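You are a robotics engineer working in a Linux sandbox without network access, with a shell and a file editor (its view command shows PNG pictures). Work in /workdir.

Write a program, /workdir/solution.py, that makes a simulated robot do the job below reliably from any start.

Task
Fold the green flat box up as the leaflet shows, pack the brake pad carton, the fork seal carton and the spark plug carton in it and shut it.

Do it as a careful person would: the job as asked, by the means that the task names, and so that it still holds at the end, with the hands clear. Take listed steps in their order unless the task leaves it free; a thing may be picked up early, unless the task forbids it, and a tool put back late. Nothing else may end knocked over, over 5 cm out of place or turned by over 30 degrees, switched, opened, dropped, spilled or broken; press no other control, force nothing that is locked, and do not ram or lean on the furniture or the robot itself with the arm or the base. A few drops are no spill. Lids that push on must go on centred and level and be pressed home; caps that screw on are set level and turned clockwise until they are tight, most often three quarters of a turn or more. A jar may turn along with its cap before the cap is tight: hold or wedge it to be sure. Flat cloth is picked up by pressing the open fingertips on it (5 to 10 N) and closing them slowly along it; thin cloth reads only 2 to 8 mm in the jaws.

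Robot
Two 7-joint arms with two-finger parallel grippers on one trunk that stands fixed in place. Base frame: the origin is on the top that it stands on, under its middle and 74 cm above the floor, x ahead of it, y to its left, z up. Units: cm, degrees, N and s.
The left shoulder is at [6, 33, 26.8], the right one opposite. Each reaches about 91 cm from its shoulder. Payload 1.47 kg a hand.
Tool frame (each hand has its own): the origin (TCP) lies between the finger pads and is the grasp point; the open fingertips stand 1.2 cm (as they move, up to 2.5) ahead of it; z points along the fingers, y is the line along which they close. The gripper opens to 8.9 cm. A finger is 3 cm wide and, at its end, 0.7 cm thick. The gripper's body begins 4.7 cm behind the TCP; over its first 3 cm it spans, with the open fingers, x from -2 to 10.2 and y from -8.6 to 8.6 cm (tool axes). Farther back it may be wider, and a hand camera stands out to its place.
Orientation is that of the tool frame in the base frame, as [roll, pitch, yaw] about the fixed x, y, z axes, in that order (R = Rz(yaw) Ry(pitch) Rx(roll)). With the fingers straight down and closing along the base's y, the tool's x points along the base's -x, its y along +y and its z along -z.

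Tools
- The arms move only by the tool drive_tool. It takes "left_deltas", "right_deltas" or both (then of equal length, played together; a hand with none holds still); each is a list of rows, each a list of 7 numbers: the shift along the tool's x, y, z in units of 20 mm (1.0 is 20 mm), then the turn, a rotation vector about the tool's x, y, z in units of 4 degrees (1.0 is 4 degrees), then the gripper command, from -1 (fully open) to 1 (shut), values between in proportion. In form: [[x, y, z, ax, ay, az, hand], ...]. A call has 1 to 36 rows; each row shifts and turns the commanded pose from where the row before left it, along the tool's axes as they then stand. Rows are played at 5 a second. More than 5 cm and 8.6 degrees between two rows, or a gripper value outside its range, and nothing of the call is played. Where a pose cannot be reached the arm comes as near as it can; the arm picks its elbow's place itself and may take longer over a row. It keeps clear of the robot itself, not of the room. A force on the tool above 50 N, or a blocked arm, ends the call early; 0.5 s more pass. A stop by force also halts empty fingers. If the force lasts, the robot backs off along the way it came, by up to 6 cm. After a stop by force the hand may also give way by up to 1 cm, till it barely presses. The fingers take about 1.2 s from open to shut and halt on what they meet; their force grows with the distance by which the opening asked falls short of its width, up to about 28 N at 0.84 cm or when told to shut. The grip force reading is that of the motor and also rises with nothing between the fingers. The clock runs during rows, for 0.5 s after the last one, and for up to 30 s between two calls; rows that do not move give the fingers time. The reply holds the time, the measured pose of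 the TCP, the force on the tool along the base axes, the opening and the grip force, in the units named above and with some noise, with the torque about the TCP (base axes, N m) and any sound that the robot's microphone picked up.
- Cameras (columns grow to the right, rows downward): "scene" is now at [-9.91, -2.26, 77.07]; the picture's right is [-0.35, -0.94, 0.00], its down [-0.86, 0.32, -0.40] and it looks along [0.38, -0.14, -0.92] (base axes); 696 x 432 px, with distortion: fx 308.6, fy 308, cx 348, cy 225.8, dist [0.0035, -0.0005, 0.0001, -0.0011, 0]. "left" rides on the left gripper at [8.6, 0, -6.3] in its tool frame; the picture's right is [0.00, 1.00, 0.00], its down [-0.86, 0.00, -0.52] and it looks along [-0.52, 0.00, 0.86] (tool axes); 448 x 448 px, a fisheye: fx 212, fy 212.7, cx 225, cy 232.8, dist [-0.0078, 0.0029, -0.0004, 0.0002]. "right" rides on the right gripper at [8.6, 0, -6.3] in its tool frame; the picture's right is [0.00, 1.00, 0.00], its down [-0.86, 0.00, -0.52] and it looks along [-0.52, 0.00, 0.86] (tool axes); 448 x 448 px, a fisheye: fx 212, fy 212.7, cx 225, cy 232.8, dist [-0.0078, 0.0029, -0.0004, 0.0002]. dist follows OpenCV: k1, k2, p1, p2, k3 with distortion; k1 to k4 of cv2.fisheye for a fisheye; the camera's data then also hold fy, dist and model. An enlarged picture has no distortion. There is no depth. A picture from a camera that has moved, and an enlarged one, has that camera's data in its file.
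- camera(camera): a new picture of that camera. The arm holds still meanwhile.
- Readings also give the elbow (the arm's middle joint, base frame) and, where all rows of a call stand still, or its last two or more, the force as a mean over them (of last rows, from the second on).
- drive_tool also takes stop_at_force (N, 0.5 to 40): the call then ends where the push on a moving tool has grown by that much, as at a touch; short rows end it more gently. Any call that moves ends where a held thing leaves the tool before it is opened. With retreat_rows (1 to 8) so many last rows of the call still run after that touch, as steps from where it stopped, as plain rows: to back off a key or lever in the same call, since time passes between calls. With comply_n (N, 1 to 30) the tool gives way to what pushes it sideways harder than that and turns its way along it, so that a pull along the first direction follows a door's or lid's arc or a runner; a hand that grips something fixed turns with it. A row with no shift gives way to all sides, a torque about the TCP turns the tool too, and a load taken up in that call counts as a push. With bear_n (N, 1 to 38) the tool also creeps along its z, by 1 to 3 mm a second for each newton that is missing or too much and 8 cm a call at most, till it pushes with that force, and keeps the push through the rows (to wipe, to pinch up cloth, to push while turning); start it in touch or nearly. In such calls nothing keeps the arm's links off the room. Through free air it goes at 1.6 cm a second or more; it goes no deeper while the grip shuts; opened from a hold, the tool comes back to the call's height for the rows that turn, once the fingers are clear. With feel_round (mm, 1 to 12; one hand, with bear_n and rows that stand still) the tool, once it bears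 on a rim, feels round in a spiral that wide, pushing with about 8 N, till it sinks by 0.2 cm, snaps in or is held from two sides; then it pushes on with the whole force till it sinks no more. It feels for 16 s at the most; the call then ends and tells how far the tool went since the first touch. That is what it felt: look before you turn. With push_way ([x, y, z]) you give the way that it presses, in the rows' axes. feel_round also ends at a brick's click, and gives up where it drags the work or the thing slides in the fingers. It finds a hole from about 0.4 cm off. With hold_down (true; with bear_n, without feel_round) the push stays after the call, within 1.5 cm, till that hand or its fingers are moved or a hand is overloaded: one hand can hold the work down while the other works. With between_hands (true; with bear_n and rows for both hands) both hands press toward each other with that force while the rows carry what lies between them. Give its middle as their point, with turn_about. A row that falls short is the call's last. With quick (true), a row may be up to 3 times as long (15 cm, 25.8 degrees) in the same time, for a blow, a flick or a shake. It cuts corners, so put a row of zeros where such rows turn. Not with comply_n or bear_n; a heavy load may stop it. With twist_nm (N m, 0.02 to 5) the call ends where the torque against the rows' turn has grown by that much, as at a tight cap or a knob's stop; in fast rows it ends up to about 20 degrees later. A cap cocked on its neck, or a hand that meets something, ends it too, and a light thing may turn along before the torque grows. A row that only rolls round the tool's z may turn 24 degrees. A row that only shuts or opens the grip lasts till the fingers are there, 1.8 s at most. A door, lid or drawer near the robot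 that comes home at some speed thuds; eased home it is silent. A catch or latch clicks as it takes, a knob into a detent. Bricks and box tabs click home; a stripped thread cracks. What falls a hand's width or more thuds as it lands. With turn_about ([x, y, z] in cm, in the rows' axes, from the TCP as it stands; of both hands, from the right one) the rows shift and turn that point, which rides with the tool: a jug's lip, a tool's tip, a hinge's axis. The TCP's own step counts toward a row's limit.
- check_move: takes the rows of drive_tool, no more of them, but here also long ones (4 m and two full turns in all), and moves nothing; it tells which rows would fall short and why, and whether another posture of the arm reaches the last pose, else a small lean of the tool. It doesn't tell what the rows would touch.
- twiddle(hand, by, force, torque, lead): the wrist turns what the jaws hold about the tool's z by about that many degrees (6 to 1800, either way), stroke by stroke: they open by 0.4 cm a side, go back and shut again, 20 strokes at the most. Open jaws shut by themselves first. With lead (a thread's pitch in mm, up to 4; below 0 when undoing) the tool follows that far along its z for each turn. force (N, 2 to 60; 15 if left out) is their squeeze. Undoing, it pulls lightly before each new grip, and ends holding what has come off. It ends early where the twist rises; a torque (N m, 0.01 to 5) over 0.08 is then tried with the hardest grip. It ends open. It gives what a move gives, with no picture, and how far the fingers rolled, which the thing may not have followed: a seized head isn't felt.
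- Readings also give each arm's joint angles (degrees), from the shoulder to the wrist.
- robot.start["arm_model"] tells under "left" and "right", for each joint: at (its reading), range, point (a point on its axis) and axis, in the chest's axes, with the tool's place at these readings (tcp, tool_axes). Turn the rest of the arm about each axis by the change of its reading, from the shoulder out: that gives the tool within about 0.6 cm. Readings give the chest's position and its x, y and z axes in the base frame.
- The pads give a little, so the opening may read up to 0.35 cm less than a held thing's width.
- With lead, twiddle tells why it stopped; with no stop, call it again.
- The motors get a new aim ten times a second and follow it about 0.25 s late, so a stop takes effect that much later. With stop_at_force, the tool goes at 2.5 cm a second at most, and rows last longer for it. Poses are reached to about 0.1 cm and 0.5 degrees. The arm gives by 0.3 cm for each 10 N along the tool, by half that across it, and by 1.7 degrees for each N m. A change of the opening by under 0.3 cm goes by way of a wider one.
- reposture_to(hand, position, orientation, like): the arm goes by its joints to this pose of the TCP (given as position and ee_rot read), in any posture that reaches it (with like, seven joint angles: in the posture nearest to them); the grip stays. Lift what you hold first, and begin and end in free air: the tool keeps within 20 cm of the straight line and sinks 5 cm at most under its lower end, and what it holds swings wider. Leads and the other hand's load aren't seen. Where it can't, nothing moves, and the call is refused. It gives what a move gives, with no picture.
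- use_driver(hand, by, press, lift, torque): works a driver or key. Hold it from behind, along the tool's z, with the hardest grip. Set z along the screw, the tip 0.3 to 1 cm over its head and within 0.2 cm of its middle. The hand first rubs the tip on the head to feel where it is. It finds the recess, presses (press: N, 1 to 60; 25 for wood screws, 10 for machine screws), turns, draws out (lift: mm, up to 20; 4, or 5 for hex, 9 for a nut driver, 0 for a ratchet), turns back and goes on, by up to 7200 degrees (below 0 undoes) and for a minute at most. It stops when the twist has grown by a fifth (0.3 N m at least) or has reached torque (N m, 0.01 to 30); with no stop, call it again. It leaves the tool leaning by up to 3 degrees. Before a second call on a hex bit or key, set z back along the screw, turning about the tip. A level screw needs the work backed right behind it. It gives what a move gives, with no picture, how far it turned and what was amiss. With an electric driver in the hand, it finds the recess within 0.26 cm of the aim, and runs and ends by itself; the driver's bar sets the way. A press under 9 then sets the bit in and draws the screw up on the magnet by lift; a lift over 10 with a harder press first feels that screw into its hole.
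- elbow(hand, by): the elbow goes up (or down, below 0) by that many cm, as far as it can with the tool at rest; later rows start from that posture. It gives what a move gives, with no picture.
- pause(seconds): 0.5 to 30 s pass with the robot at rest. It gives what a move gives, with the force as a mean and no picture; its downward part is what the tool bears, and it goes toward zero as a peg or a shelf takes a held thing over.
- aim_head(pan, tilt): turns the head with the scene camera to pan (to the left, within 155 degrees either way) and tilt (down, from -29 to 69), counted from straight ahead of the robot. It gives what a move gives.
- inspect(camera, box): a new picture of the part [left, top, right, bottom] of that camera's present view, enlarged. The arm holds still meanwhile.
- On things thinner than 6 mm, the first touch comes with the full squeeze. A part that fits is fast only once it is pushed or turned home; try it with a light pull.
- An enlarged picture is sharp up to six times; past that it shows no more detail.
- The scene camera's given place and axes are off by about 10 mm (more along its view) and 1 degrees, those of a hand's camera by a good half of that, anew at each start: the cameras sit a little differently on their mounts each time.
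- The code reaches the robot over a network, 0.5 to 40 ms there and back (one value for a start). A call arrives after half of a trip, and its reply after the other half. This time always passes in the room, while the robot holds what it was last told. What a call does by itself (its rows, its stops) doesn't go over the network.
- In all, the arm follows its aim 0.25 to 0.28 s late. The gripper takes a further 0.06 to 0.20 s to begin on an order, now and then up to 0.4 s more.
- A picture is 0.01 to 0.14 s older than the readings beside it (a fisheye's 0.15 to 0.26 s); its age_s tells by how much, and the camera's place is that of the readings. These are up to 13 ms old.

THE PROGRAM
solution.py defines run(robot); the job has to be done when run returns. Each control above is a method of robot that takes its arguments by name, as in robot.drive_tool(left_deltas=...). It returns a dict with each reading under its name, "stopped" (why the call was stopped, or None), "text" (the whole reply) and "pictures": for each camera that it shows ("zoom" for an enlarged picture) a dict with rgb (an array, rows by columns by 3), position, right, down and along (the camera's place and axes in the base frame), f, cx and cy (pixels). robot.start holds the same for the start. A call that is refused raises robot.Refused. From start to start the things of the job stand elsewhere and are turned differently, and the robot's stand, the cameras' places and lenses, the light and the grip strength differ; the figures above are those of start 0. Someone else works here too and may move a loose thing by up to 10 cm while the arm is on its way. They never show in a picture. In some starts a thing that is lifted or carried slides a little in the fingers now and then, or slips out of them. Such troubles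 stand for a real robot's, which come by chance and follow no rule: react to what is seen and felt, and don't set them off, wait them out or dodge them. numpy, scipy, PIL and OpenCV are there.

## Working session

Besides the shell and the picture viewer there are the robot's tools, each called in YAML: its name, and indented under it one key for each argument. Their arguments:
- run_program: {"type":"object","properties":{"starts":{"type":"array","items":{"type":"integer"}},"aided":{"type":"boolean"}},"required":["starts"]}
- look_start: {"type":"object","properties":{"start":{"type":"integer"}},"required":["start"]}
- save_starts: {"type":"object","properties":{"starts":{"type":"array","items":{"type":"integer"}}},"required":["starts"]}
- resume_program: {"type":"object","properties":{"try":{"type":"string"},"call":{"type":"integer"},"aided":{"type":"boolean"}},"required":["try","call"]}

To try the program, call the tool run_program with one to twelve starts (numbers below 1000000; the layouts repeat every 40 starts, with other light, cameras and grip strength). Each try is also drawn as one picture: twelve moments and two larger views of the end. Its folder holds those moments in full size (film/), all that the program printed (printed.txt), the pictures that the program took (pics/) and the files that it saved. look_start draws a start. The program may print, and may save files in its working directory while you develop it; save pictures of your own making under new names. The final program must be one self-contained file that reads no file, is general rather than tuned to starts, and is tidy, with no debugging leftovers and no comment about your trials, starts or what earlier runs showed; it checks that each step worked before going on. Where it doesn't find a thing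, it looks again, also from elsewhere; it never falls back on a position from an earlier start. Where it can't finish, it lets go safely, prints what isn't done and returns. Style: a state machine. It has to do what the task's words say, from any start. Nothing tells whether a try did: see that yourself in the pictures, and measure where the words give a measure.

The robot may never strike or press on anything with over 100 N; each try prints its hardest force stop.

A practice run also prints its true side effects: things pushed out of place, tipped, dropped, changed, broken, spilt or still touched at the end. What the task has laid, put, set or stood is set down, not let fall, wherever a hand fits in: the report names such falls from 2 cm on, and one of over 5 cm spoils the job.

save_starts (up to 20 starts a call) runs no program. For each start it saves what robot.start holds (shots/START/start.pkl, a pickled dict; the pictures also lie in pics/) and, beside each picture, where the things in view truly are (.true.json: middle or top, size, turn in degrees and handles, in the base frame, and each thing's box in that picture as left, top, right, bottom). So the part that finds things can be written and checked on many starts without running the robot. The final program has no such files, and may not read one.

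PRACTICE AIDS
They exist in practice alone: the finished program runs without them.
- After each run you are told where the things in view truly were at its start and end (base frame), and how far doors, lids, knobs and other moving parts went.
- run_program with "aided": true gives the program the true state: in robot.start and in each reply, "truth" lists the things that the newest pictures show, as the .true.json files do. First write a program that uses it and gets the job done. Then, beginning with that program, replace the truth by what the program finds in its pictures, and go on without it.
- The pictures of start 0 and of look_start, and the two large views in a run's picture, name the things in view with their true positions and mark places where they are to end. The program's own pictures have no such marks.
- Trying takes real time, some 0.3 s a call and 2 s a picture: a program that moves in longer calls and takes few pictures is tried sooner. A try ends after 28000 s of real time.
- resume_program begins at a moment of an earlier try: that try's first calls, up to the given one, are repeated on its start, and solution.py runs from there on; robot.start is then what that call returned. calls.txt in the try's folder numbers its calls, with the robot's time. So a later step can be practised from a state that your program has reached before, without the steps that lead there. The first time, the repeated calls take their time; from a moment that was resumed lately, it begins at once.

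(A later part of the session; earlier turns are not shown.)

```bash
cd /workdir && wc -l src/* && cat src/g_job.py
```

```text
   107 src/a_head.py
   132 src/b_arm.py
   237 src/c_body.py
   439 src/d_vision.py
   543 src/e_steps.py
   188 src/f_plan.py
   619 src/g_job.py
  2265 total
# ---------------------------------------------------------------- the job

LEANS = 0, 22, 40   # of a hand that holds a carton; the last one does not fit into the box


@dataclass(eq=False)
class Carton:
    name: str
    colour: str
    size: tuple             # length, width and height
    sure: float             # so well it has to show, to be told from other things of its colour
    berth: tuple            # where it goes on the box's floor, lengthwise along X
    place: np.ndarray = None
    boxed: bool = False     # it lies on the box's floor
    packed: bool = False
    misses: int = 0         # attempts to grasp it since it was last held

    @property
    def symmetry(self):
        return 90 if self.size[0] == self.size[1] else 180

    def grasp(self, level, lean):
        """The pose that holds the carton across its width, in its own frame."""
        return fingers_at(vec(0, 0, level + 0.45 + 1.5 * sin(lean)), attitude(0, lean, 180), self.size[1])

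    def outline(self):
        length, width, _ = self.size
        return to_base(self.place, mirrored([(length / 2, -width / 2), (length / 2, width / 2)], 0))


@dataclass
class Carriage:
    """How a carton is taken to a goal: the grasp, and the arm's postures above and at the start and the end."""
    hand: str
    lean: float
    turned: float           # the grasp's yaw on the carton
    start: np.ndarray
    goal: np.ndarray
    end: np.ndarray
    level: float            # of what it is set down on


class Job:
    """A state machine: each state is a method that gives the next one."""
    patience = 20   # so many things may go wrong

    def __init__(self, robot):
        self.body = Body(robot)
        self.eyes = Eyes(self.body)
        self.card = self.eyes.card
        self.cartons = [Carton('fork seal carton', 'blue', (5., 5., 2.), 0.73, (-4.7, 2.)),
                        Carton('spark plug carton', 'yellow', (8.8, 2.5, 2.3), 0.38, (3.2, 3.8)),
                        Carton('brake pad carton', 'red', (7.8, 5., 2.2), 0.5, (2.7, -2.1))]
        self.chart = self.agenda = self.stance = None
        self.done, self.failed, self.rounds = [], [], 0
        self.begun = None           # the step that has been tried but not seen to be done
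        self.held = None            # the hand that holds the card down, and where
        self.load = None            # the carton in a hand, and its carriage
        self.slack = np.zeros(3)    # by how much the working hand falls short

    @property
    def place(self):
        return self.card.place

    @property
    def step(self):
        return self.agenda[0][0] if self.agenda else None

    def run(self):
        state = self.survey
        while state:
            try:
                state = state()
            except (Trouble, self.body.robot.Refused) as trouble:
                print(f'{state.__name__}: {trouble}')
                self.failed.append(self.step)
                if state == self.finish:
                    return
                state = self.recover if self.chart and len(self.failed) <= self.patience else self.finish

    # ------------------------------------------------------------ states

    def survey(self):
        """Find the card, the table and the cartons, and chart where the steps can be done."""
        body, found = self.body, False
        for again, views in enumerate(self.lookouts()):
            found = self.eyes.find_card(views, anywhere=True) or found
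            body.room = body.room or find_room(views, [arm.foot for arm in body.arms.values()], self.card)
            if found and all([carton.place is not None or self.find(carton, views, again) for carton in self.cartons]):
                self.chart = Chart(body, self.place)
                return self.plan
        raise Trouble('the box and the three cartons are not all to be seen')

    def plan(self):
        """Choose the next step and its place, and see what has to happen before it."""
        self.rounds += 1
        if len(self.done) == len(STEPS) or self.rounds > 100:
            return self.finish
        self.agenda = self.chart.plan(self.done, self.place)
        step, way = self.agenda[0]
        if self.in_the_way():
            return self.clear_way
        if (len(way) == 1 or not step.needs_hold(self.card.angles)) and self.choose(step).room > -0.5:
            return self.calibrate if 'left' in self.eyes.doubts else self.fold if step.result else self.pack
        if len(way) == 1 and norm(way[0, :2] - self.place[:2]) < 1 and abs(wrap(way[0, 2] - self.place[2])) < 3:
            self.chart.shun(step, way[0])
            return self.plan
        return self.slide

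    def clear_way(self):
        """Set a carton aside that lies where the card is going to be."""
        self.let_go()
        self.park(self.in_the_way()[0])
        return self.plan

    def slide(self):
        """Slide the card to where the next step is done: under shut fingers while flat, later by a side."""
        self.let_go()
        step, corners = self.agenda[0]
        body = self.body
        if not self.done:
            corners = np.c_[corners[:, :2], np.full(len(corners), self.place[2])]
        outline = outline_before(step)
        hand, grip, postures, count = self.best_grip(straightened(body.room, outline, [self.place, *corners]))
        body.enter(hand, postures)
        if self.moved([hand]):
            return self.plan
        way = straightened(body.room, outline, [self.place, *corners])[:count]
        poses = [placed(place, grip) for place in way]
        if self.done:
            body.move(hand, [(poses[0][0] + UP * 4, poses[0][1], 3.5)])
            body.move(hand, [(*poses[0][:2], 3.5)], 0.5, stop_at_force=8)
            body.move(hand, [poses[0]])
            body.move(hand, poses, 2)
            self.card.place = way[-1]
        else:
            self.drag(hand, poses[0], way)
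        self.let_go()
        self.moved([hand])
        return self.plan

    def calibrate(self):
        """Look at the card from all round, to learn how the cameras sit on the hands."""
        views = []
        for hand in HANDS:
            spins = sorted((-110, 0, 110), reverse=self.body.joints(hand)[6] > 0)
            for spin, spot in zip(spins, ((-7, 0, 0), (0, 17, 0), (7, 0, 0))):
                if self.hover(hand, to_base(self.place, vec(*spot)), spin):
                    views += self.eyes.views([hand])
        if len(views) < 2 or self.eyes.fit_card(views, self.place, self.card.angles, rough=True) < 0.7:
            raise Trouble('the pictures of the card do not agree')
        for hand in HANDS:
            del self.eyes.doubts[hand]
        return self.plan

    def fold(self):
        """Do the next step of the leaflet."""
        step = self.step
        if not self.stay_for(step):
            self.let_go()
            self.stance = stance = self.choose(step)
            holder = OTHER[stance.worker]
            self.body.travel({holder: self.body.raised(holder, stance.hold_posture),
                              stance.worker: self.body.raised(stance.worker, stance.posture)})
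            if self.moved(HANDS):
                return self.plan
            if step.needs_hold(self.card.angles):
                pose = fingers_at(to_base(self.place, step.hold), stance.hold)
                self.bear_on(holder, pose, step.weight, step.bracing(self.place))
                self.held = holder, step.hold
        if self.moved(HANDS):
            self.let_go()
            return self.plan
        self.begun, self.slack = step, np.zeros(3)
        step.perform(self)
        return self.check

    def check(self):
        """Measure the folds that the step has left, from elsewhere if they are hard to see."""
        step = self.step
        self.card.angles.update(step.result)
        if step.enough:
            for views in self.looks():
                if self.measure(views):
                    break
            progress = step.progress(self.card.angles)
            if progress < step.enough - 4 * min(self.failed.count(step), 2):
                raise Trouble(f'the {step.name} is folded by only {progress:.0f} degrees')
        self.done.append(step)
        self.begun = None
        return self.plan

    def pack(self):
        """Lay the next carton in the box, or first put it where the other arm can get it."""
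        self.let_go()
        for carton in self.cartons:
            if not carton.packed:
                carriage = self.carriage(carton, self.berths(carton, self.place), 0, CARD)
                if carriage and carton.misses < 2:
                    self.transfer(carton, carriage)
                else:
                    self.park(carton)
                return self.plan
        self.done.append(self.step)
        return self.plan

    def recover(self):
        """Let go, and find out how things stand."""
        self.let_go()
        if self.step and self.failed.count(self.step) > 1 and self.step.needs_hold(self.card.angles):
            self.chart.shun(self.step, self.agenda[0][1][-1])
        found, missing = False, [carton for carton in self.cartons if not carton.packed]
        for again, views in enumerate(self.lookouts()):
            found = self.measure(views, anywhere=True) or found
            missing = [carton for carton in missing if not self.find(carton, views, again)]
            if found and not missing:
                break
        return self.plan

    def finish(self):
        """Tell what is left undone, and take the hands away."""
        for step in STEPS:
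            if step not in self.done:
                print('not done:', step.name)
        self.let_go()
        if self.body.room:
            self.body.travel({hand: self.body.aside(hand, self.body.joints(OTHER[hand])[None])[0] for hand in HANDS})
        return None

    # ------------------------------------------------------------ looking

    def lookouts(self):
        """Views of the whole table: with the arms where they are, and then drawn back to different sides."""
        body = self.body
        yield self.eyes.panorama()
        for share in (0.8, 0.15, 0.5):
            try:
                body.travel({hand: body.refuges(hand)[int(share * len(body.refuges(hand)))] for hand in HANDS})
            except Trouble:
                continue
            yield self.eyes.panorama()

    def looks(self):
        """Views of the card: with the hands where they are, and then from above it."""
        yield self.eyes.views(HANDS)
        yield self.eyes.overview()
        self.let_go()
        for spin, hand in itertools.product((0, 110, -110), HANDS):
            if self.hover(hand, to_base(self.place, vec(0, 5, 0)), spin):
                yield self.eyes.views([hand])

    def moved(self, hands):
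        """Look at the card; tells if it is not where it was thought to be."""
        known = self.place
        if not (self.eyes.find_card(self.eyes.views(hands)) or self.eyes.find_card(self.eyes.overview())):
            raise Trouble('the box is not where it was')
        return norm(self.place[:2] - known[:2]) > 2 or abs(wrap(self.place[2] - known[2])) > 5

    def measure(self, views, anywhere=False):
        """Find the card and the folds of the step that is begun; tells if the views show both."""
        clear = self.eyes.find_card(views, anywhere and not self.begun)
        if self.begun:
            gauged = self.card.gauge(views, self.begun.shapes())
            clear = self.eyes.find_card(views, anywhere) and gauged
        self.body.level = max(5.5, np.concatenate(self.card.solids())[:, 2].max() + 0.3)
        return clear

    def find(self, carton, views, again):
        """Search for a carton where it was, round the box, and anywhere; tells if it was found."""
        near, far, farthest = vec(min(carton.sure, 0.55), carton.sure, carton.sure + 0.2) * (1, 0.87, 0.7, 0.35)[again]
        areas = [(carton.place, 14, near), (self.place, 55, far), (vec(25, 0), 90, farthest)]
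        return any(self.spot(carton, views, *area) for area in areas if area[0] is not None)

    def spot(self, carton, views, centre, reach, needed):
        """Search for a carton round a centre, and note its place if it shows surely enough; tells if it did."""
        place, sureness = find_carton(views, carton, centre, reach, CARD * carton.boxed)
        if carton.place is not None and norm((place - carton.place)[:2]) < 1.5:
            needed /= 3
        middle = vec(*place[:2], 1)
        if sureness <= needed or min(self.body.room.inside(middle), self.body.room.distance(middle)) < -3:
            return False
        if carton.place is not None:
            place[2] -= carton.symmetry * round((place[2] - carton.place[2]) / carton.symmetry)
        carton.place = place
        carton.boxed = (np.abs(from_base(self.place, middle)[:2]) < [SIDE_X, WALL_Y]).all()
        return True

    def hover(self, hand, target, spin):
        """Bring a hand's camera over a point, with the last joint at an angle; tells if there was a way."""
        body, arm = self.body, self.body.arms[hand]
        swings, shares = np.array(list(itertools.product((0, 12, -12, 25, -25), (0, 0.1, 0.2, 0.3, 0.4, -0.2)))).T
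        spots = arm.foot + spun((target - arm.foot) * (1 - shares[:, None]), swings) + 21 * UP
        (postures,), slack = arm.follow([(spots, attitude(azimuth(spots - arm.foot)))])
        postures[:, 6] = spin
        fit = np.minimum(slack, body.room.clearance(body.balls(hand, postures), body.level)) > 2
        for posture in postures[fit][norm(spots[fit] - target).argsort()][:9:4]:
            try:
                body.enter(hand, posture[None])
                return True
            except Trouble:
                continue
        return False

    # ------------------------------------------------------------ hands on the card

    def choose(self, step):
        return stances(self.body, step, self.place[None], SWIVELS)[0]

    def stay_for(self, step):
        """Bring the working hand to the next step while the other keeps its hold, if there is room for that."""
        if not self.held or norm(self.held[1] - step.hold) > 5.1:
            return False
        body, holder = self.body, self.held[0]
        worker, best = OTHER[holder], Stance()
        for variant, swivel in itertools.product(step.variants, SWIVELS):
            keys = [placed(self.place, pose) for pose in step.keys(variant)]
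            room, postures, balls = reach(body, worker, keys, swivel)
            room = min(room, gap_between(balls, body.balls(holder, body.joints(holder))).min() + 1)
            if room > best.room:
                best = Stance(room, worker, variant, postures[0])
        route = best.room > 2 and body.route(worker, body.joints(worker), best.posture, body.joints(holder))
< truncated lines 331-367 >
... 0.5))
        return self.body.force(hand)[2] > 0.7 * force

    def let_go(self):
        """Put down what is carried, and lift both hands off the card, the holding one last."""
        body = self.body
        if self.load:
            try:
                self.deliver()
            except Trouble:
                if self.load:
                    self.set_down()
        for hand in sorted(HANDS, key=lambda hand: bool(self.held) and hand == self.held[0]):
            if body.opening(hand) > body.width[hand] + 0.15:
                body.move(hand, [(None, None, min(OPEN, body.opening(hand) + 3))])
            body.rise(hand)
        self.held = None

    def approach(self, poses, step=2.):
        """Bring the working hand through free air, and note by how much it falls short there."""
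        self.work(poses, step)
        self.slack = self.body.lag(self.stance.worker)

    def work(self, poses, step=1., **options):
        """Move the working hand through poses of the box frame."""
        poses = [placed(self.place, pose) for pose in poses]
        poses = [(position + self.slack, *rest) for position, *rest in poses]
        self.body.move(self.stance.worker, poses, step, **options)

    def tip(self):
        """The middle between the working hand's fingertips, in the box frame."""
        hand = self.stance.worker
        position, rotation = self.body.pose(hand)
        return from_base(self.place, position + rotation[:, 2] * finger_length(self.body.opening(hand)))

    def grips(self, hand, place):
        """Poses in the box frame by which the card can be slid: astride a raised side, or on it while it is flat."""
        sides = [np.sign(step.crease[0]) for step in STAGES[0][1] if step in self.done]
        if sides:
            return [fingers_at(vec(side * (SIDE_X + 0.2), y, 2.6), attitude(towards, lean, 180))
                    for side in sides for y in (3, -3) for towards in (90, -90) for lean in (0, 25)]
        inward = azimuth(self.body.arms[hand].foot - place * [1, 1, 0]) - place[2]
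        return [fingers_at(vec(*spot, CARD), attitude(inward, lean, camera)) for lean in (0, 25)
                for camera in (180, 90, -90) for spot in ((0, 6), (0, -3), (0, 16), (6, 4), (-6, 4))]

    def best_grip(self, way):
        """The hand, grip and postures that take the card farthest along a way, and how far that is."""
        best, merit = None, (1, np.inf)
        for hand, arm in self.body.arms.items():
            for grip in self.grips(hand, way[0]):
                above = placed(way[0], (grip[0] + UP * CLEAR, *grip[1:]))
                posture, postures, rooms = arm.guess(*above[:2]), [], []
                for pose in [above] + [placed(place, grip) for place in way[::2]]:
                    (posture,), slack = arm.follow([pose], q=posture)
                    postures.append(posture)
                    rooms.append(min(slack, self.body.room.clearance(arm.balls(posture))))
                    if rooms[-1] < 0.5:
                        break
                count = len(way) if rooms[-1] >= 0.5 else 2 * len(rooms) - 5
                effort = abs(postures[0][6] - self.body.joints(hand)[6]) / 200
                effort += 0 if self.done else norm(grip[0][:2] - [0, 6]) / 5
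                if (count, min(*rooms, AMPLE) - effort) > merit:
                    merit = count, min(*rooms, AMPLE) - effort
                    best = hand, grip, np.array(postures), count + 4 * (count == len(way))
        if best is None:
            raise Trouble('no arm can slide the box on')
        return best

    # ------------------------------------------------------------ cartons

    def swept(self):
        """Points of the table that the card, or a hand beside it, is going to pass over."""
        points, place = [], self.place
        for step, corners in self.agenda:
            outline = outline_before(step)
            way = straightened(self.body.room, outline, [place, *corners])
            points.append(to_base(way[::2, None], np.r_[outline, outline * 0.6, outline * 0.2]).reshape(-1, 3))
            hands = [position - back * rotation[:, 2] for variant in step.variants
                     for position, rotation, _ in step.keys(variant) for back in (-3, 6)]
            points.append(to_base(way[-1], np.array(hands)))
            place = corners[-1]
        return np.concatenate(points)[:, :2]

    def in_the_way(self):
        swept = self.swept()
        return [carton for carton in self.cartons
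                if not carton.packed and distances(carton.outline()[:, :2], swept).min() < 3]

    def grasp_room(self, hand, carton, places, level, lean):
        """The room that an arm has to hold a carton at places, and its postures above and at them."""
        position, rotation, width = placed(places, carton.grasp(level, lean))
        room, postures, _ = reach(self.body, hand, [(position + UP * height, rotation, width) for height in (CLEAR, 0)])
        return np.minimum(room, AMPLE) - lean / 20, postures

    def berths(self, carton, place):
        """The two ways in which a carton can lie at its berth."""
        spot = to_base(place, vec(*carton.berth, 0))
        return np.array([[*spot[:2], place[2] + flip] for flip in (0, 180)])

    def vacancy(self, carton, spots):
        """The room that a carton, with fingers beside it, would have to spare at spots on the table."""
        room = self.body.room
        others = np.array([other.place * [1, 1, 0] for other in self.cartons if other is not carton])
        return np.min([room.inside(spots) - 5, room.distance(spots + UP) - 8, distances(spots, others).min(1) - 11,
                       distances(spots, self.card.folded(self.card.marks)).min(1) - 9.5], 0)

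    def parking(self, carton):
        """Free places for a carton, and their costs: near it and in reach of an arm that can pack it, if possible.

        Places that the card is going to pass over serve only to hand the carton on to the other arm."""
        room, box = self.body.room, next(corners[-1] for step, corners in self.agenda if not step.result)
        spots = np.stack(np.meshgrid(np.arange(12, 76, 3.), np.arange(-72, 73, 3.), [0.]), -1).reshape(-1, 3)
        free, aside = self.vacancy(carton, spots), distances(spots[:, :2], self.swept()).min(1) - 8
        fit = (free > -1) & (distances(spots, np.array(room.feet)).min(1) < 72)
        onward = distances(spots, spots[fit & (aside > 0)]).min(1, initial=99)
        costs = norm(spots[:, :2] - carton.place[:2]) / 60 + np.clip(2 - np.minimum(free, aside), 0, 3) / 2
        costs += (aside <= 0) * (8 + onward / 5)
        chosen = np.flatnonzero(fit & ((aside > 0) | (spots % 6 == 0).all(1)))
        places = np.concatenate([spots[chosen] + [0, 0, yaw] for yaw in range(0, 360, 45)])
        later = np.full(len(places), NO_ROOM)
        for hand, lean in itertools.product(HANDS, LEANS[:2]):
            inside = self.grasp_room(hand, carton, self.berths(carton, box), CARD, lean)[0].max()
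            if inside > 0:
                here = self.grasp_room(hand, carton, places, 0, lean)[0]
                later = np.maximum(later, np.minimum(inside, np.maximum(here, np.roll(here, len(places) // 2))))
        return places, np.tile(costs[chosen], 8) + np.clip(2.5 - later, 0, 3) + 3 * (later < 0)

    def carriage(self, carton, goals, costs, level):
        """The best way to take a carton to one of the goals, or None."""
        others = np.concatenate([other.outline() for other in self.cartons if other is not carton])[:, :2]
        places = carton.place + np.outer(np.arange(0, 360, carton.symmetry), UP)
        fingers = to_base(places[:, None], np.outer([-1, 1], [0, carton.size[1] / 2 + 1.5, 0]))[..., :2]
        spare = 2 * distances(fingers, others).min((1, 2)) - 2
        best, merit = None, -np.inf
        for hand, lean in itertools.product(HANDS, LEANS[:2] if level or carton.boxed else LEANS):
            picks, starts = self.grasp_room(hand, carton, places, CARD * carton.boxed, lean)
            i = np.minimum(picks, spare).argmax()
            if picks[i] < -1:
                continue
            drops, ends = self.grasp_room(hand, carton, goals, level, lean)
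            merits = np.where(drops > -0.5, (np.minimum(picks[i], spare[i]) + drops) / 2 - costs, -np.inf)
            k = merits.argmax()
            if merits[k] > merit:
                merit = merits[k]
                best = Carriage(hand, lean, places[i, 2] - carton.place[2], starts[:, i], goals[k], ends[:, k], level)
        return best

    def park(self, carton):
        """Set a carton aside, or first draw it out if it cannot be grasped where it lies."""
        places, costs = self.parking(carton)
        carriage = len(places) and self.carriage(carton, places, costs, 0.)
        if carriage and carton.misses < 2:
            self.transfer(carton, carriage)
        else:
            self.rake(carton, self.way_out(carton))

    def way_out(self, carton):
        """A short shift that takes a carton to where it is easy to grasp."""
        if carton.boxed:
            return (self.place - carton.place) * [0.5, 0.5, 0]
        shifts = np.concatenate([heading(np.arange(0., 360, 20)) * far for far in (4, 7, 10, 14)])
        spot = carton.place * [1, 1, 0]
        ease = np.max([self.grasp_room(hand, carton, carton.place + shifts + flip * UP, 0, lean)[0]
                       for hand, lean, flip in itertools.product(HANDS, LEANS[:2], (0, 180))], 0)
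        free = np.minimum([self.vacancy(carton, spot + share * shifts) for share in (0.5, 1)], 0).mean(0)
        return shifts[(np.minimum(ease, 2.5) + free - norm(shifts) / 10).argmax()]

    def rake(self, carton, shift):
        """Draw a carton over the table under shut fingers, which can lean any way."""
        body, known, options = self.body, carton.place, []
        towards, lean = np.array(list(itertools.product(np.arange(0., 360, 20), (15, 30, 45)))).T
        top = vec(*known[:2], carton.size[2] + CARD * carton.boxed) - 0.4 * shift / (norm(shift) + 0.1)
        tips, rotations = top - 1.5 * heading(towards) * cos(lean)[:, None], attitude(towards, lean, 180)
        poses = [fingers_at(tips + offset, rotations) for offset in (CLEAR * UP, 0, shift)]
        for hand in HANDS:
            room, postures, balls = reach(body, hand, poses)
            walls = (distances(balls[1], self.card.folded(self.card.marks)) - ARM_RADII[:, None]).min((1, 2))
            merits = np.minimum(np.minimum(room, 2 * walls + 2), AMPLE) - lean / 20
            options.append((merits.max(), hand, merits.argmax(), postures[:, merits.argmax()]))
        merit, hand, k, postures = max(options, key=lambda option: option[0])
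        if merit < -3:
            raise Trouble(f'no arm can get at the {carton.name}')
        body.enter(hand, postures)
        if self.has_moved(carton, hand, 2):
            return
        self.bear_on(hand, fingers_at(tips[k] + (carton.place - known) * [1, 1, 0], rotations[k]), 7)
        body.touch(hand, shift, 15, 0.5)
        carton.place, carton.misses = carton.place + shift, 0
        body.rise(hand)
        self.has_moved(carton, hand, 2)

    def has_moved(self, carton, hand, allowed):
        """Look at a carton from a hand; tells if it is farther than allowed from where it was thought to be."""
        known = carton.place
        if not self.spot(carton, self.eyes.views([hand]), known, 13, 0.3):
            raise Trouble(f'the {carton.name} is not where it was')
        return norm(carton.place[:2] - known[:2]) > allowed or abs(carton.place[2] - known[2]) > 20

    def transfer(self, carton, carriage):
        """Pick a carton up and set it down, unless it has been moved since it was seen."""
        body, hand, width = self.body, carriage.hand, carton.size[1]
        body.enter(hand, np.r_[carriage.start, carriage.end])
        gap = 1.4 if carton.boxed else 2.8
        for height, allowed in ((3.5, 3), (0.6, 1.5)):
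            if self.has_moved(carton, hand, allowed):
                return
            carton.misses += height > 3
            grasp = carton.grasp(CARD * carton.boxed, carriage.lean)
            position, rotation, _ = placed(carton.place + carriage.turned * UP, grasp)
            body.move(hand, [(position + UP * 6, rotation, width + gap)] * (height > 3))
            body.move(hand, [(position + UP * height, rotation, None)], 0.5, stop_at_force=8)
        body.move(hand, [(position + body.lag(hand), None, width + 1.4), (None, None, 0.)], carrying=True)
        if abs(body.opening(hand) - width) > 0.7:
            raise Trouble(f'the {carton.name} is not in the fingers')
        self.load = carton, carriage
        self.deliver()

    def check_hold(self):
        carton, carriage = self.load
        self.body.call('pause', seconds=1)
        if self.body.opening(carriage.hand) < carton.size[1] - 0.7:
            self.load = None
            carton.place = np.r_[self.body.pose(carriage.hand)[0][:2], carton.place[2]]
            raise Trouble(f'the {carton.name} has slipped out')

    def deliver(self):
        """Take the carton that a hand holds to its goal, and see that it gets there."""
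        (carton, carriage), body = self.load, self.body
        hand, goal, grasp = carriage.hand, carriage.goal, carton.grasp(carriage.level, carriage.lean)
        self.check_hold()
        body.rise(hand, carrying=True)
        body.travel({hand: carriage.end[0]})
        self.check_hold()
        if carriage.level:
            self.moved([hand])
            goal = min(self.berths(carton, self.place), key=lambda berth: abs(wrap(berth[2] - goal[2])))
        position, rotation, _ = placed(goal, grasp)
        body.move(hand, [(position + UP * 7, rotation, None)], carrying=True)
        seen, sureness = find_carton(self.eyes.views([hand]), carton, goal, 3, carriage.level + 7, any_yaw=False)
        slid = (sureness > 0.3) * heading(goal[2]) * (heading(goal[2])[:2] @ (seen - goal)[:2])
        body.move(hand, [(position - slid + body.lag(hand) + UP * 5, None, None)], carrying=True)
        self.set_down()
        carton.place, carton.boxed = goal, bool(carriage.level)
        found = self.spot(carton, self.eyes.views([hand]), goal, 6, 0.3)
        if not found or norm((carton.place - goal) * [1, 1, 0.07]) > 1.8:
            raise Trouble(f'the {carton.name} does not lie where it was set down')
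        carton.packed = bool(carriage.level)

    def set_down(self):
        """Lower the carton that a hand holds until it stands, and let go of it."""
        (carton, carriage), body = self.load, self.body
        hand = carriage.hand
        lowest = carton.grasp(carriage.level, carriage.lean)[0][2] - 0.3
        if not body.touch(hand, min(lowest + 1.8 - body.pose(hand)[0][2], 0) * UP, 4, 0.5):
            body.touch(hand, -1.8 * UP, 4)
        body.move(hand, [(None, None, carton.size[1] + 0.8), (None, None, None)])
        self.load = None
        body.rise(hand)


def run(robot):
    Job(robot).run()
```

```bash
cd /workdir && sed -n 328,370p src/g_job.py; cat dev/fake.py; cat dev/devjob.py | head -80; cat dev/mk.sh
```

```text
    def steady(self, step):
        """Within a step: renew the hold, and see where the card has got to."""
        if not self.weigh(self.held[0], step.weight, step.bracing(self.place)):
            raise Trouble('the hold on the card is lost')
        self.measure(self.eyes.views(HANDS))

    def bear_on(self, hand, pose, force, brace=(0, 0)):
        """Set shut fingers on the card and press it on the table, pushing aside with no more than the brace."""
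        position, rotation, _ = pose
        position = position + UP * (np.abs(rotation[2, :2]) @ [1.5, TIP])
        self.body.move(hand, [(position + UP * CLEAR, rotation, 0.), (position + UP * 6, None, None)])
        self.body.move(hand, [(position + UP * 0.6, None, None)], 0.5, stop_at_force=8)
        self.body.shift(hand, self.body.lag(hand) - 1.1 * UP, 0.2)
        if not self.weigh(hand, force, brace):
            raise Trouble('the card is not where it was seen')

    def drag(self, hand, pose, way):
        """Take the flat card along a way under shut fingers; it lags a little behind them."""
        body = self.body
        self.bear_on(hand, pose, 11)
        start = body.pose(hand)[0]
        for leg in np.array_split(np.diff(way, axis=0), len(way) // 8 + 1):
            if body.touch(hand, leg.sum(0) * [1.1, 1.1, 0], 30, 0.5):
                break
            body.press(hand, [(-UP, 11)])
        self.card.place = self.place + (body.pose(hand)[0] - start) * [0.85, 0.85, 0]

    def weigh(self, hand, force, brace=(0, 0)):
        """Press down with a force and aside with the brace; tells if the hand is borne."""
        self.body.press(hand, [(-UP, force), (heading(0.), brace[0]), (heading(90.), brace[1])], (2, 0.5, 0.5))
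        return self.body.force(hand)[2] > 0.7 * force

    def let_go(self):
        """Put down what is carried, and lift both hands off the card, the holding one last."""
        body = self.body
        if self.load:
            try:
                self.deliver()
            except Trouble:
                if self.load:
                    self.set_down()
        for hand in sorted(HANDS, key=lambda hand: bool(self.held) and hand == self.held[0]):
"""Kinematic dry run of the whole state machine: python dev/fake.py START..."""
import sys,time,os,pickle; sys.path.insert(0,'/workdir/dev')
import truth
exec(''.join(open(f'/workdir/src/{n}.py').read() for n in('a_head','b_arm','c_body','d_vision','e_steps','f_plan','g_job'))+open('/workdir/dev/rooms.py').read())
np.set_printoptions(precision=0,suppress=True,linewidth=200)
def short(n): return ''.join(w[0] for w in n.split()).upper()
class Fake:
    class Refused(Exception): pass
    def __init__(s,i):
        s.start=truth.start(i); s.arms={h:Arm(s.start,h) for h in HANDS}; s.q={h:np.array(s.start[h+'_joint angles'],float) for h in HANDS}
        s.aim={h:s.arms[h].frames(s.q[h])[:2] for h in HANDS}; s.w={h:8.9 for h in HANDS}; s.t=0; s.worst=[]; s.tag=''; s.grasp=None; s.n=0
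    def reply(s):
        r={'heard':'click click','stopped':None,'clock':s.t}; s.n+=1
        for h in HANDS:
            p,R=s.arms[h].frames(s.q[h])[:2]
            r.update({h+'_position':p,h+'_ee_rot':Rotation.from_matrix(R).as_euler('xyz',degrees=True),h+'_force':[0,0,20],h+'_gripper_width':max(s.w[h],s.grasp or 0),h+'_joint angles':s.q[h]})
        return r
    def check(s,h,miss=0):
        b=s.arms[h].balls(s.q[h]); g=gap_between(b,s.arms[OTHER[h]].balls(s.q[OTHER[h]])); c=s.room.clearance(b)
        lim=np.minimum(s.q[h]-s.arms[h].low,s.arms[h].high-s.q[h]).min()
        if g<-1.5 or c<-0.5 or miss>0.3 or lim<0: s.worst.append((s.tag,h,round(float(g),1),round(float(c),1),round(float(miss),1),round(float(lim))))
    def reposture_to(s,hand,position,orientation,like):
        like=np.array(like); d=np.abs(like-s.q[hand]).max(); s.t+=1+d/45
        for q in np.linspace(s.q[hand],like,6)[1:]: s.q[hand]=q; s.check(hand)
        s.aim[hand]=s.arms[hand].frames(like)[:2]; return s.reply()
    def drive_tool(s,left_deltas=None,right_deltas=None,**k):
        for h,rows in (('left',left_deltas),('right',right_deltas)):
            for j,r in enumerate(rows or []):
                p,R=s.aim[h]; assert norm(np.array(r[:3]))*2<=5 and norm(np.array(r[3:6]))*4<=8.6
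                s.aim[h]=p+R@np.array(r[:3])*2,R@Rotation.from_rotvec(np.array(r[3:6])*4,degrees=True).as_matrix(); s.w[h]=(1-r[6])*4.45
                if j%3==2 or j==len(rows)-1: s.q[h],miss=s.arms[h].solve(*s.aim[h],s.q[h]); s.check(h,miss)
                s.t+=0.2
        s.t+=0.5; return s.reply()
    def camera(s,camera): return s.reply()
    def pause(s,seconds): s.t+=seconds; return s.reply()
class Dry(Job):
    patience=3
    def survey(s):
        i=s.i; T=truth.things(i); at=lambda n:vec(*T[n]['centre'][:2],T[n]['yaw'])
        s.body.room=s.body.robot.room=dev_room(i,s.body,T)
        s.card.place=at('green flat box'); s.body.press=lambda *a,**k:True
        for c in s.cartons: c.place=at(c.name)
        s.eyes.views=lambda c:[0]*len(c); s.eyes.panorama=s.eyes.overview=lambda:[]; s.eyes.fit_card=lambda *a,**k:1; s.eyes.find_card=lambda *a,**k:True; s.card.gauge=lambda *a:True
        f=f'/tmp/chart{i}.pkl'; t=time.time()
        if os.path.exists(f):
            d=pickle.load(open(f,'rb')); ch=Chart.__new__(Chart); ch.__dict__=d; ch.body=s.body; ch.costs={x:d['costs'][x.name] for x in STEPS}
        else:
            ch=Chart(s.body,s.place); pickle.dump({**ch.__dict__,'body':None,'costs':{x.name:c for x,c in ch.costs.items()}},open(f,'wb'))
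        s.chart=ch; s.out=f'start {i} {s.place} chart {time.time()-t:.0f}s:'; return s.plan
    def plan(s):
        n=super().plan(); assert s.rounds<50,s.out
        s.body.robot.tag=n.__name__+' '+short(s.step.name)
        if n==s.fold: s.out+=' '+short(s.step.name)+f'({s.choose(s.step).room:.0f})'
        elif n==s.slide: s.out+=f' ->{s.agenda[0][1][-1]}'
        elif n==s.plan: s.out+=' shun'
        return n
    def recover(s): s.out+=' !!'; return super().recover()
    def transfer(s,c,k):
        s.body.robot.grasp=c.size[1]
        try: super().transfer(c,k)
        finally: s.body.robot.grasp=None
        s.out+=f' {c.name[0]}:{k.hand[0]}'+('' if k.level else f'{c.place[:2]}')
    def hover(s,*a):
        r=super().hover(*a); s.out+='+' if r else '-'; return r
    def bear_on(s,*a): s.out+='.'; super().bear_on(*a)
    def spot(s,*a): return True
    def weigh(s,*a): return True
    def tip(s): return super().tip()*[1,1,0.5]
    def log(s,*t): pass
    def watch(s,t): pass
def find_carton(views,c,centre,*a,**k): return centre,1
def bite(self,job):
    job.approach([self.pose(job.stance.variant, self.length + 1.2, z, 0) for z in (0.7,)]); job.body.robot.t+=12; return False
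Fold.bite=bite; Fold.resisted=lambda *a:True
if __name__=='__main__':
  for i in map(int,sys.argv[1:]):
    t=time.time(); r=Fake(i); j=Dry(r); j.i=i
    try: j.run()
    except AssertionError as e: print('LOOP')
    w={}
    for x in r.worst: w[x[:2]]=min(w.get(x[:2],x),x,key=lambda y:min(y[2],y[3],-y[4],y[5]))
    print(j.out,f'| done {len(j.done)} robot {r.t:.0f}s calls {r.n} cpu {time.time()-t:.0f}s',list(w.values()),flush=True)
import pickle,time
T0=time.time()
np.set_printoptions(precision=1, suppress=True, linewidth=220)
import builtins
def print(*a): builtins.print(re.sub(r'\.(?=[ \]])| +(?= )|(?<=\[) ','',' '.join(map(str,a))),file=open('log.txt','a'))
def short(n): return ''.join(w[0] for w in n.split()).upper()
_fc=find_carton
def find_carton(views,c,centre,reach,level,**k):
    p,q=_fc(views,c,centre,reach,level,**k); t=JOB.T.get(c.name); print(f'   carton {c.colour} r{reach} q{q:.2f}',p,t and ('err',(p-JOB.at(c.name))[:2],t['centre'][2],t['tilt'])); return p,q
class Dev(Job):
    last={}; n=0; MAXCALLS=1500; MAXTIME=5000
    def __init__(s,robot):
        global JOB; JOB=s
        super().__init__(robot); s.T={}; s.note(robot.start); call=s.body.call; s.shots=0
        def c(tool,**k):
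            r=call(tool,**k); s.note(r); s.n+=1
            if s.n>s.MAXCALLS or time.time()-T0>s.MAXTIME: print('LIMIT',s.n,time.time()-T0); raise SystemExit('too many calls')
            if r.get('stopped'): print('   STOP',r['stopped'][8:].replace('the force on the tool ','').replace('(the readings are from after the stop)','').split(';')[0][:80])
            for l in r['text'].split('\n'):
                if 'out of reach' in l or not l.startswith(('left','right','clock','chest','head','taken','stopped','stops')): print('   TEXT',l[:140])
            if r.get('pictures'):
                pickle.dump(dict(pictures=r['pictures'],truth=dict(s.T),now=r.get('truth'),reading={k:v for k,v in s.body.reading.items() if k not in('pictures','truth')},done=[x.name for x in s.done],place=s.place,angles=dict(s.card.angles),mounts=s.eyes.mounts,model={k:v for k,v in robot.start.items() if k not in('pictures','truth')}),open(f'shot{s.shots:03d}.pkl','wb')); s.shots+=1
            return r
        s.body.call=c; fit=s.eyes.fit_card; gauge=s.card.gauge
        def f(views,place,angles,rough):
            q=fit(views,place,angles,rough); b=s.T.get('green flat box')
            print(f'   fit#{s.shots} n{len(views)} q{q:.2f}',s.place if rough or not b else '',b and f"err{from_base(s.place,vec(*b['centre']))[:2]} {wrap(s.place[2]-b['yaw']):.1f}" or ''); return q
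        def g(views,shapes):
            ok=gauge(views,shapes); print('   gauge',ok,' '.join(f"{short(n)} {s.card.angles[n]:.0f}/{s.T.get('green flat box '+n,{}).get('now',0):.0f}" for n in shapes[0])); return ok
        s.eyes.fit_card=f; s.card.gauge=g
    def note(s,r):
        for t in r.get('truth') or []: s.T[t['name']]=t
    def at(s,n): t=s.T[n]; return vec(*t['centre'][:2],t['yaw'])
    def survey(s):
        n=super().survey(); r=s.body.room; print('room',r.yaw,r.low,r.high,r.leaflet,f'real {time.time()-T0:.0f}s')
        pickle.dump(dict(room=(r.yaw,r.low,r.high,r.leaflet),place=s.place,cartons=[c.place for c in s.cartons],start={k:v for k,v in s.body.robot.start.items() if k not in('pictures','truth')}),open('survey.pkl','wb')); return n
    def plan(s):
        n=super().plan()
        print(f"t{s.body.reading['clock']:.0f} r{time.time()-T0:.0f} #{s.n} ==",n.__name__,s.step and s.step.name,s.place,s.agenda[0][1][-1] if n==s.slide else ''); return n
    def watch(s,tag):
        if tag=='pinched':
            c=to_base(s.place,vec(0,6,0)); s.body.call('aim_head',pan=float(azimuth(c)),tilt=float(min(68,np.degrees(np.arctan2(72,norm(c))))))
        elif tag in('tucked','left'): s.body.call('camera',camera='scene')
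        s.log(tag)
    def angles(s):
        b=s.T.get('green flat box')
        return f"d{from_base(s.place,vec(*b['centre']))[:2].round(1)} t{b['tilt']} "+' '.join(f"{short(n[15:])}={t['now']:.0f}" for n,t in sorted(s.T.items()) if 'now' in t and abs(t['now']-s.last.get(n,0))>1.5 and not s.last.update({n:t['now']})) if b else ''
    def log(s,tag,other=None):
        h=s.stance.worker; R=turn(UP,-s.place[2])
        if other:
            p,Q=s.body.pose(other); tag+=str(from_base(s.place,p+Q[:,2]*2.45-Q[:,0]*1.5).round(1))
        print(f"  {tag:8s} t{s.body.reading['clock']:.0f} {h[0]} tip{s.tip().round(1)} F{(R@s.body.force(h)).round(0)} H{(R@s.body.force(OTHER[h])).round(0)} w{s.body.opening(h):.1f} | ".replace(' w0.0','')+s.angles().replace(' t0 ',' '))
def run(robot):
    import traceback
    try: Dev(robot).run()
    except Exception: print(traceback.format_exc()); raise
#!/bin/bash
# mk.sh NAME: development build; mk.sh final: the file alone, without the logging lines
cd /workdir; S="src/a_head.py src/b_arm.py src/c_body.py src/d_vision.py src/e_steps.py src/f_plan.py src/g_job.py"
if [ "$1" = final ]; then
  python - $S <<'P'
import sys,re
t='\n\n\n'.join(open(f).read().strip() for f in sys.argv[1:])+'\n'
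open('solution.py','w').write(re.sub(r'(?m)^ *(job|self)\.(log|watch)\(.*\n','',t))
P
else cat $S dev/devjob.py dev/$1.py > solution.py; fi
python -m py_compile solution.py
```

```bash
cd /workdir && cat src/f_plan.py | sed -n 1,80p; grep -nE "^[a-z_]+: |LIMIT|limit" runs/074_start72/log.txt | cut -c1-150; wc -l runs/074_start72/calls.txt
```

```text
# ---------------------------------------------------------------- choosing places and postures

AMPLE = 4.      # more room than this is no better
NO_ROOM = -9.
SWIVELS = 0., 25., -25.     # of an elbow round its arm's line
BATCH = 1500    # so many places are rated at a time, to spare memory


def batches(places):
    return np.array_split(places, len(places) // BATCH + 1)


def reach(body, hand, poses, swivel=0.):
    """The room that an arm leaves along poses, and its postures and balls there."""
    postures, slack = body.arms[hand].follow(poses, swivel)
    widths = np.reshape([pose[2] for pose in poses], (-1,) + (1,) * (postures.ndim - 2))
    balls = body.arms[hand].balls(postures, widths)
    return np.minimum(slack, body.room.clearance(balls).min(0)), postures, balls


@dataclass
class Stance:
    """How the arms stand for a step, and the room that this leaves."""
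    room: float = NO_ROOM
    worker: str = None
    variant: float = None
    posture: np.ndarray = None
    hold: np.ndarray = None
    hold_posture: np.ndarray = None


def stances(body, step, places, swivels):
    """The roomiest stance for a step at each of the box's places."""
    best, room = [Stance()] * len(places), np.full(len(places), NO_ROOM)
    spot = None if step.hold is None else to_base(places, step.hold)
    for worker, variant, swivel in itertools.product(HANDS, step.variants, swivels):
        held = len(step.keys(variant))
        keys = [placed(places, pose) for pose in step.keys(variant) + [pair[0] for pair in step.pairs(variant)]]
        far = np.array([norm((position - body.arms[worker].foot)[:, :2]) for position, _, _ in keys])
        near = np.flatnonzero((room < AMPLE) & (far.max(0) < 82) & (far.min(0) > 14))
        if not len(near):
            continue
        free, postures, balls = reach(body, worker, [(key[0][near], key[1][near], key[2]) for key in keys], swivel)
        if spot is None:
            for k, i in enumerate(near):
                if free[k] > room[i]:
                    room[i], best[i] = free[k], Stance(free[k], worker, variant, postures[0, k])
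            continue
        for rotation in step.holding(places, body.arms[OTHER[worker]].foot):
            ks = np.flatnonzero((free > np.maximum(room[near], -1)) & (room[near] < AMPLE))
            if not len(ks):
                break
            where = near[ks]
            poses = [fingers_at(spot[where] + UP * height, rotation[where]) for height in (CLEAR, 0)]
            poses += [placed(places[where], pair[1]) for pair in step.pairs(variant)]
            left, holding, hold_balls = reach(body, OTHER[worker], poses, swivel)
            hand = from_base(places[where, None], hold_balls[1, :, 4:len(HAND_BALLS)])
            rim = (distances(hand, RIM) - HAND_BALLS[4:, 3:4]).min((-1, -2))
            mine, its = [0, *range(len(keys))], [0] + [1] * held + list(range(2, len(poses)))
            gap = gap_between(balls[mine][:, ks], hold_balls[its])
            left = np.min([left, free[ks], 2 * rim + 2, gap[0] - 2, 2 * gap.min(0)], 0)
            for j in np.flatnonzero(left > room[where]):
                room[where[j]] = left[j]
                best[where[j]] = Stance(left[j], worker, variant, postures[0, ks[j]], rotation[where[j]], holding[0, j])
    return best


def footing(room, outline, places):
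    """How well the card lies at places: clear of everything, and mostly on the table."""
    def spread(points):
        return to_base(places[:, None], np.array(points))
    inner = outline[::2] * [0.35, 1, 1]
    return np.min([room.distance(spread(np.r_[outline, inner])).min(1) + 1.5, room.inside(spread(outline)).min(1) + 14,
                   room.inside(spread([(x, y, 0) for x in (-7, 7) for y in (-6, 12)])).min(1)], 0)


class Chart:
    """Places of the box on a grid: how well each step can be done at each, and the ways between them."""
    move_cost = 40.     # of taking hold of the card to slide it

196:pack: no arm can set the spark plug carton aside
201:pack: no arm can set the spark plug carton aside
206:pack: no arm can set the spark plug carton aside
214:pack: no arm can set the spark plug carton aside
219:pack: no arm can set the spark plug carton aside
224:pack: no arm can set the spark plug carton aside
232:pack: no arm can set the spark plug carton aside
237:pack: no arm can set the spark plug carton aside
245:pack: no arm can set the spark plug carton aside
250:pack: no arm can set the spark plug carton aside
258:pack: no arm can set the spark plug carton aside
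263:pack: no arm can set the spark plug carton aside
273:pack: no arm can set the spark plug carton aside
278:pack: no arm can set the spark plug carton aside
286:pack: no arm can set the spark plug carton aside
881 runs/074_start72/calls.txt
```

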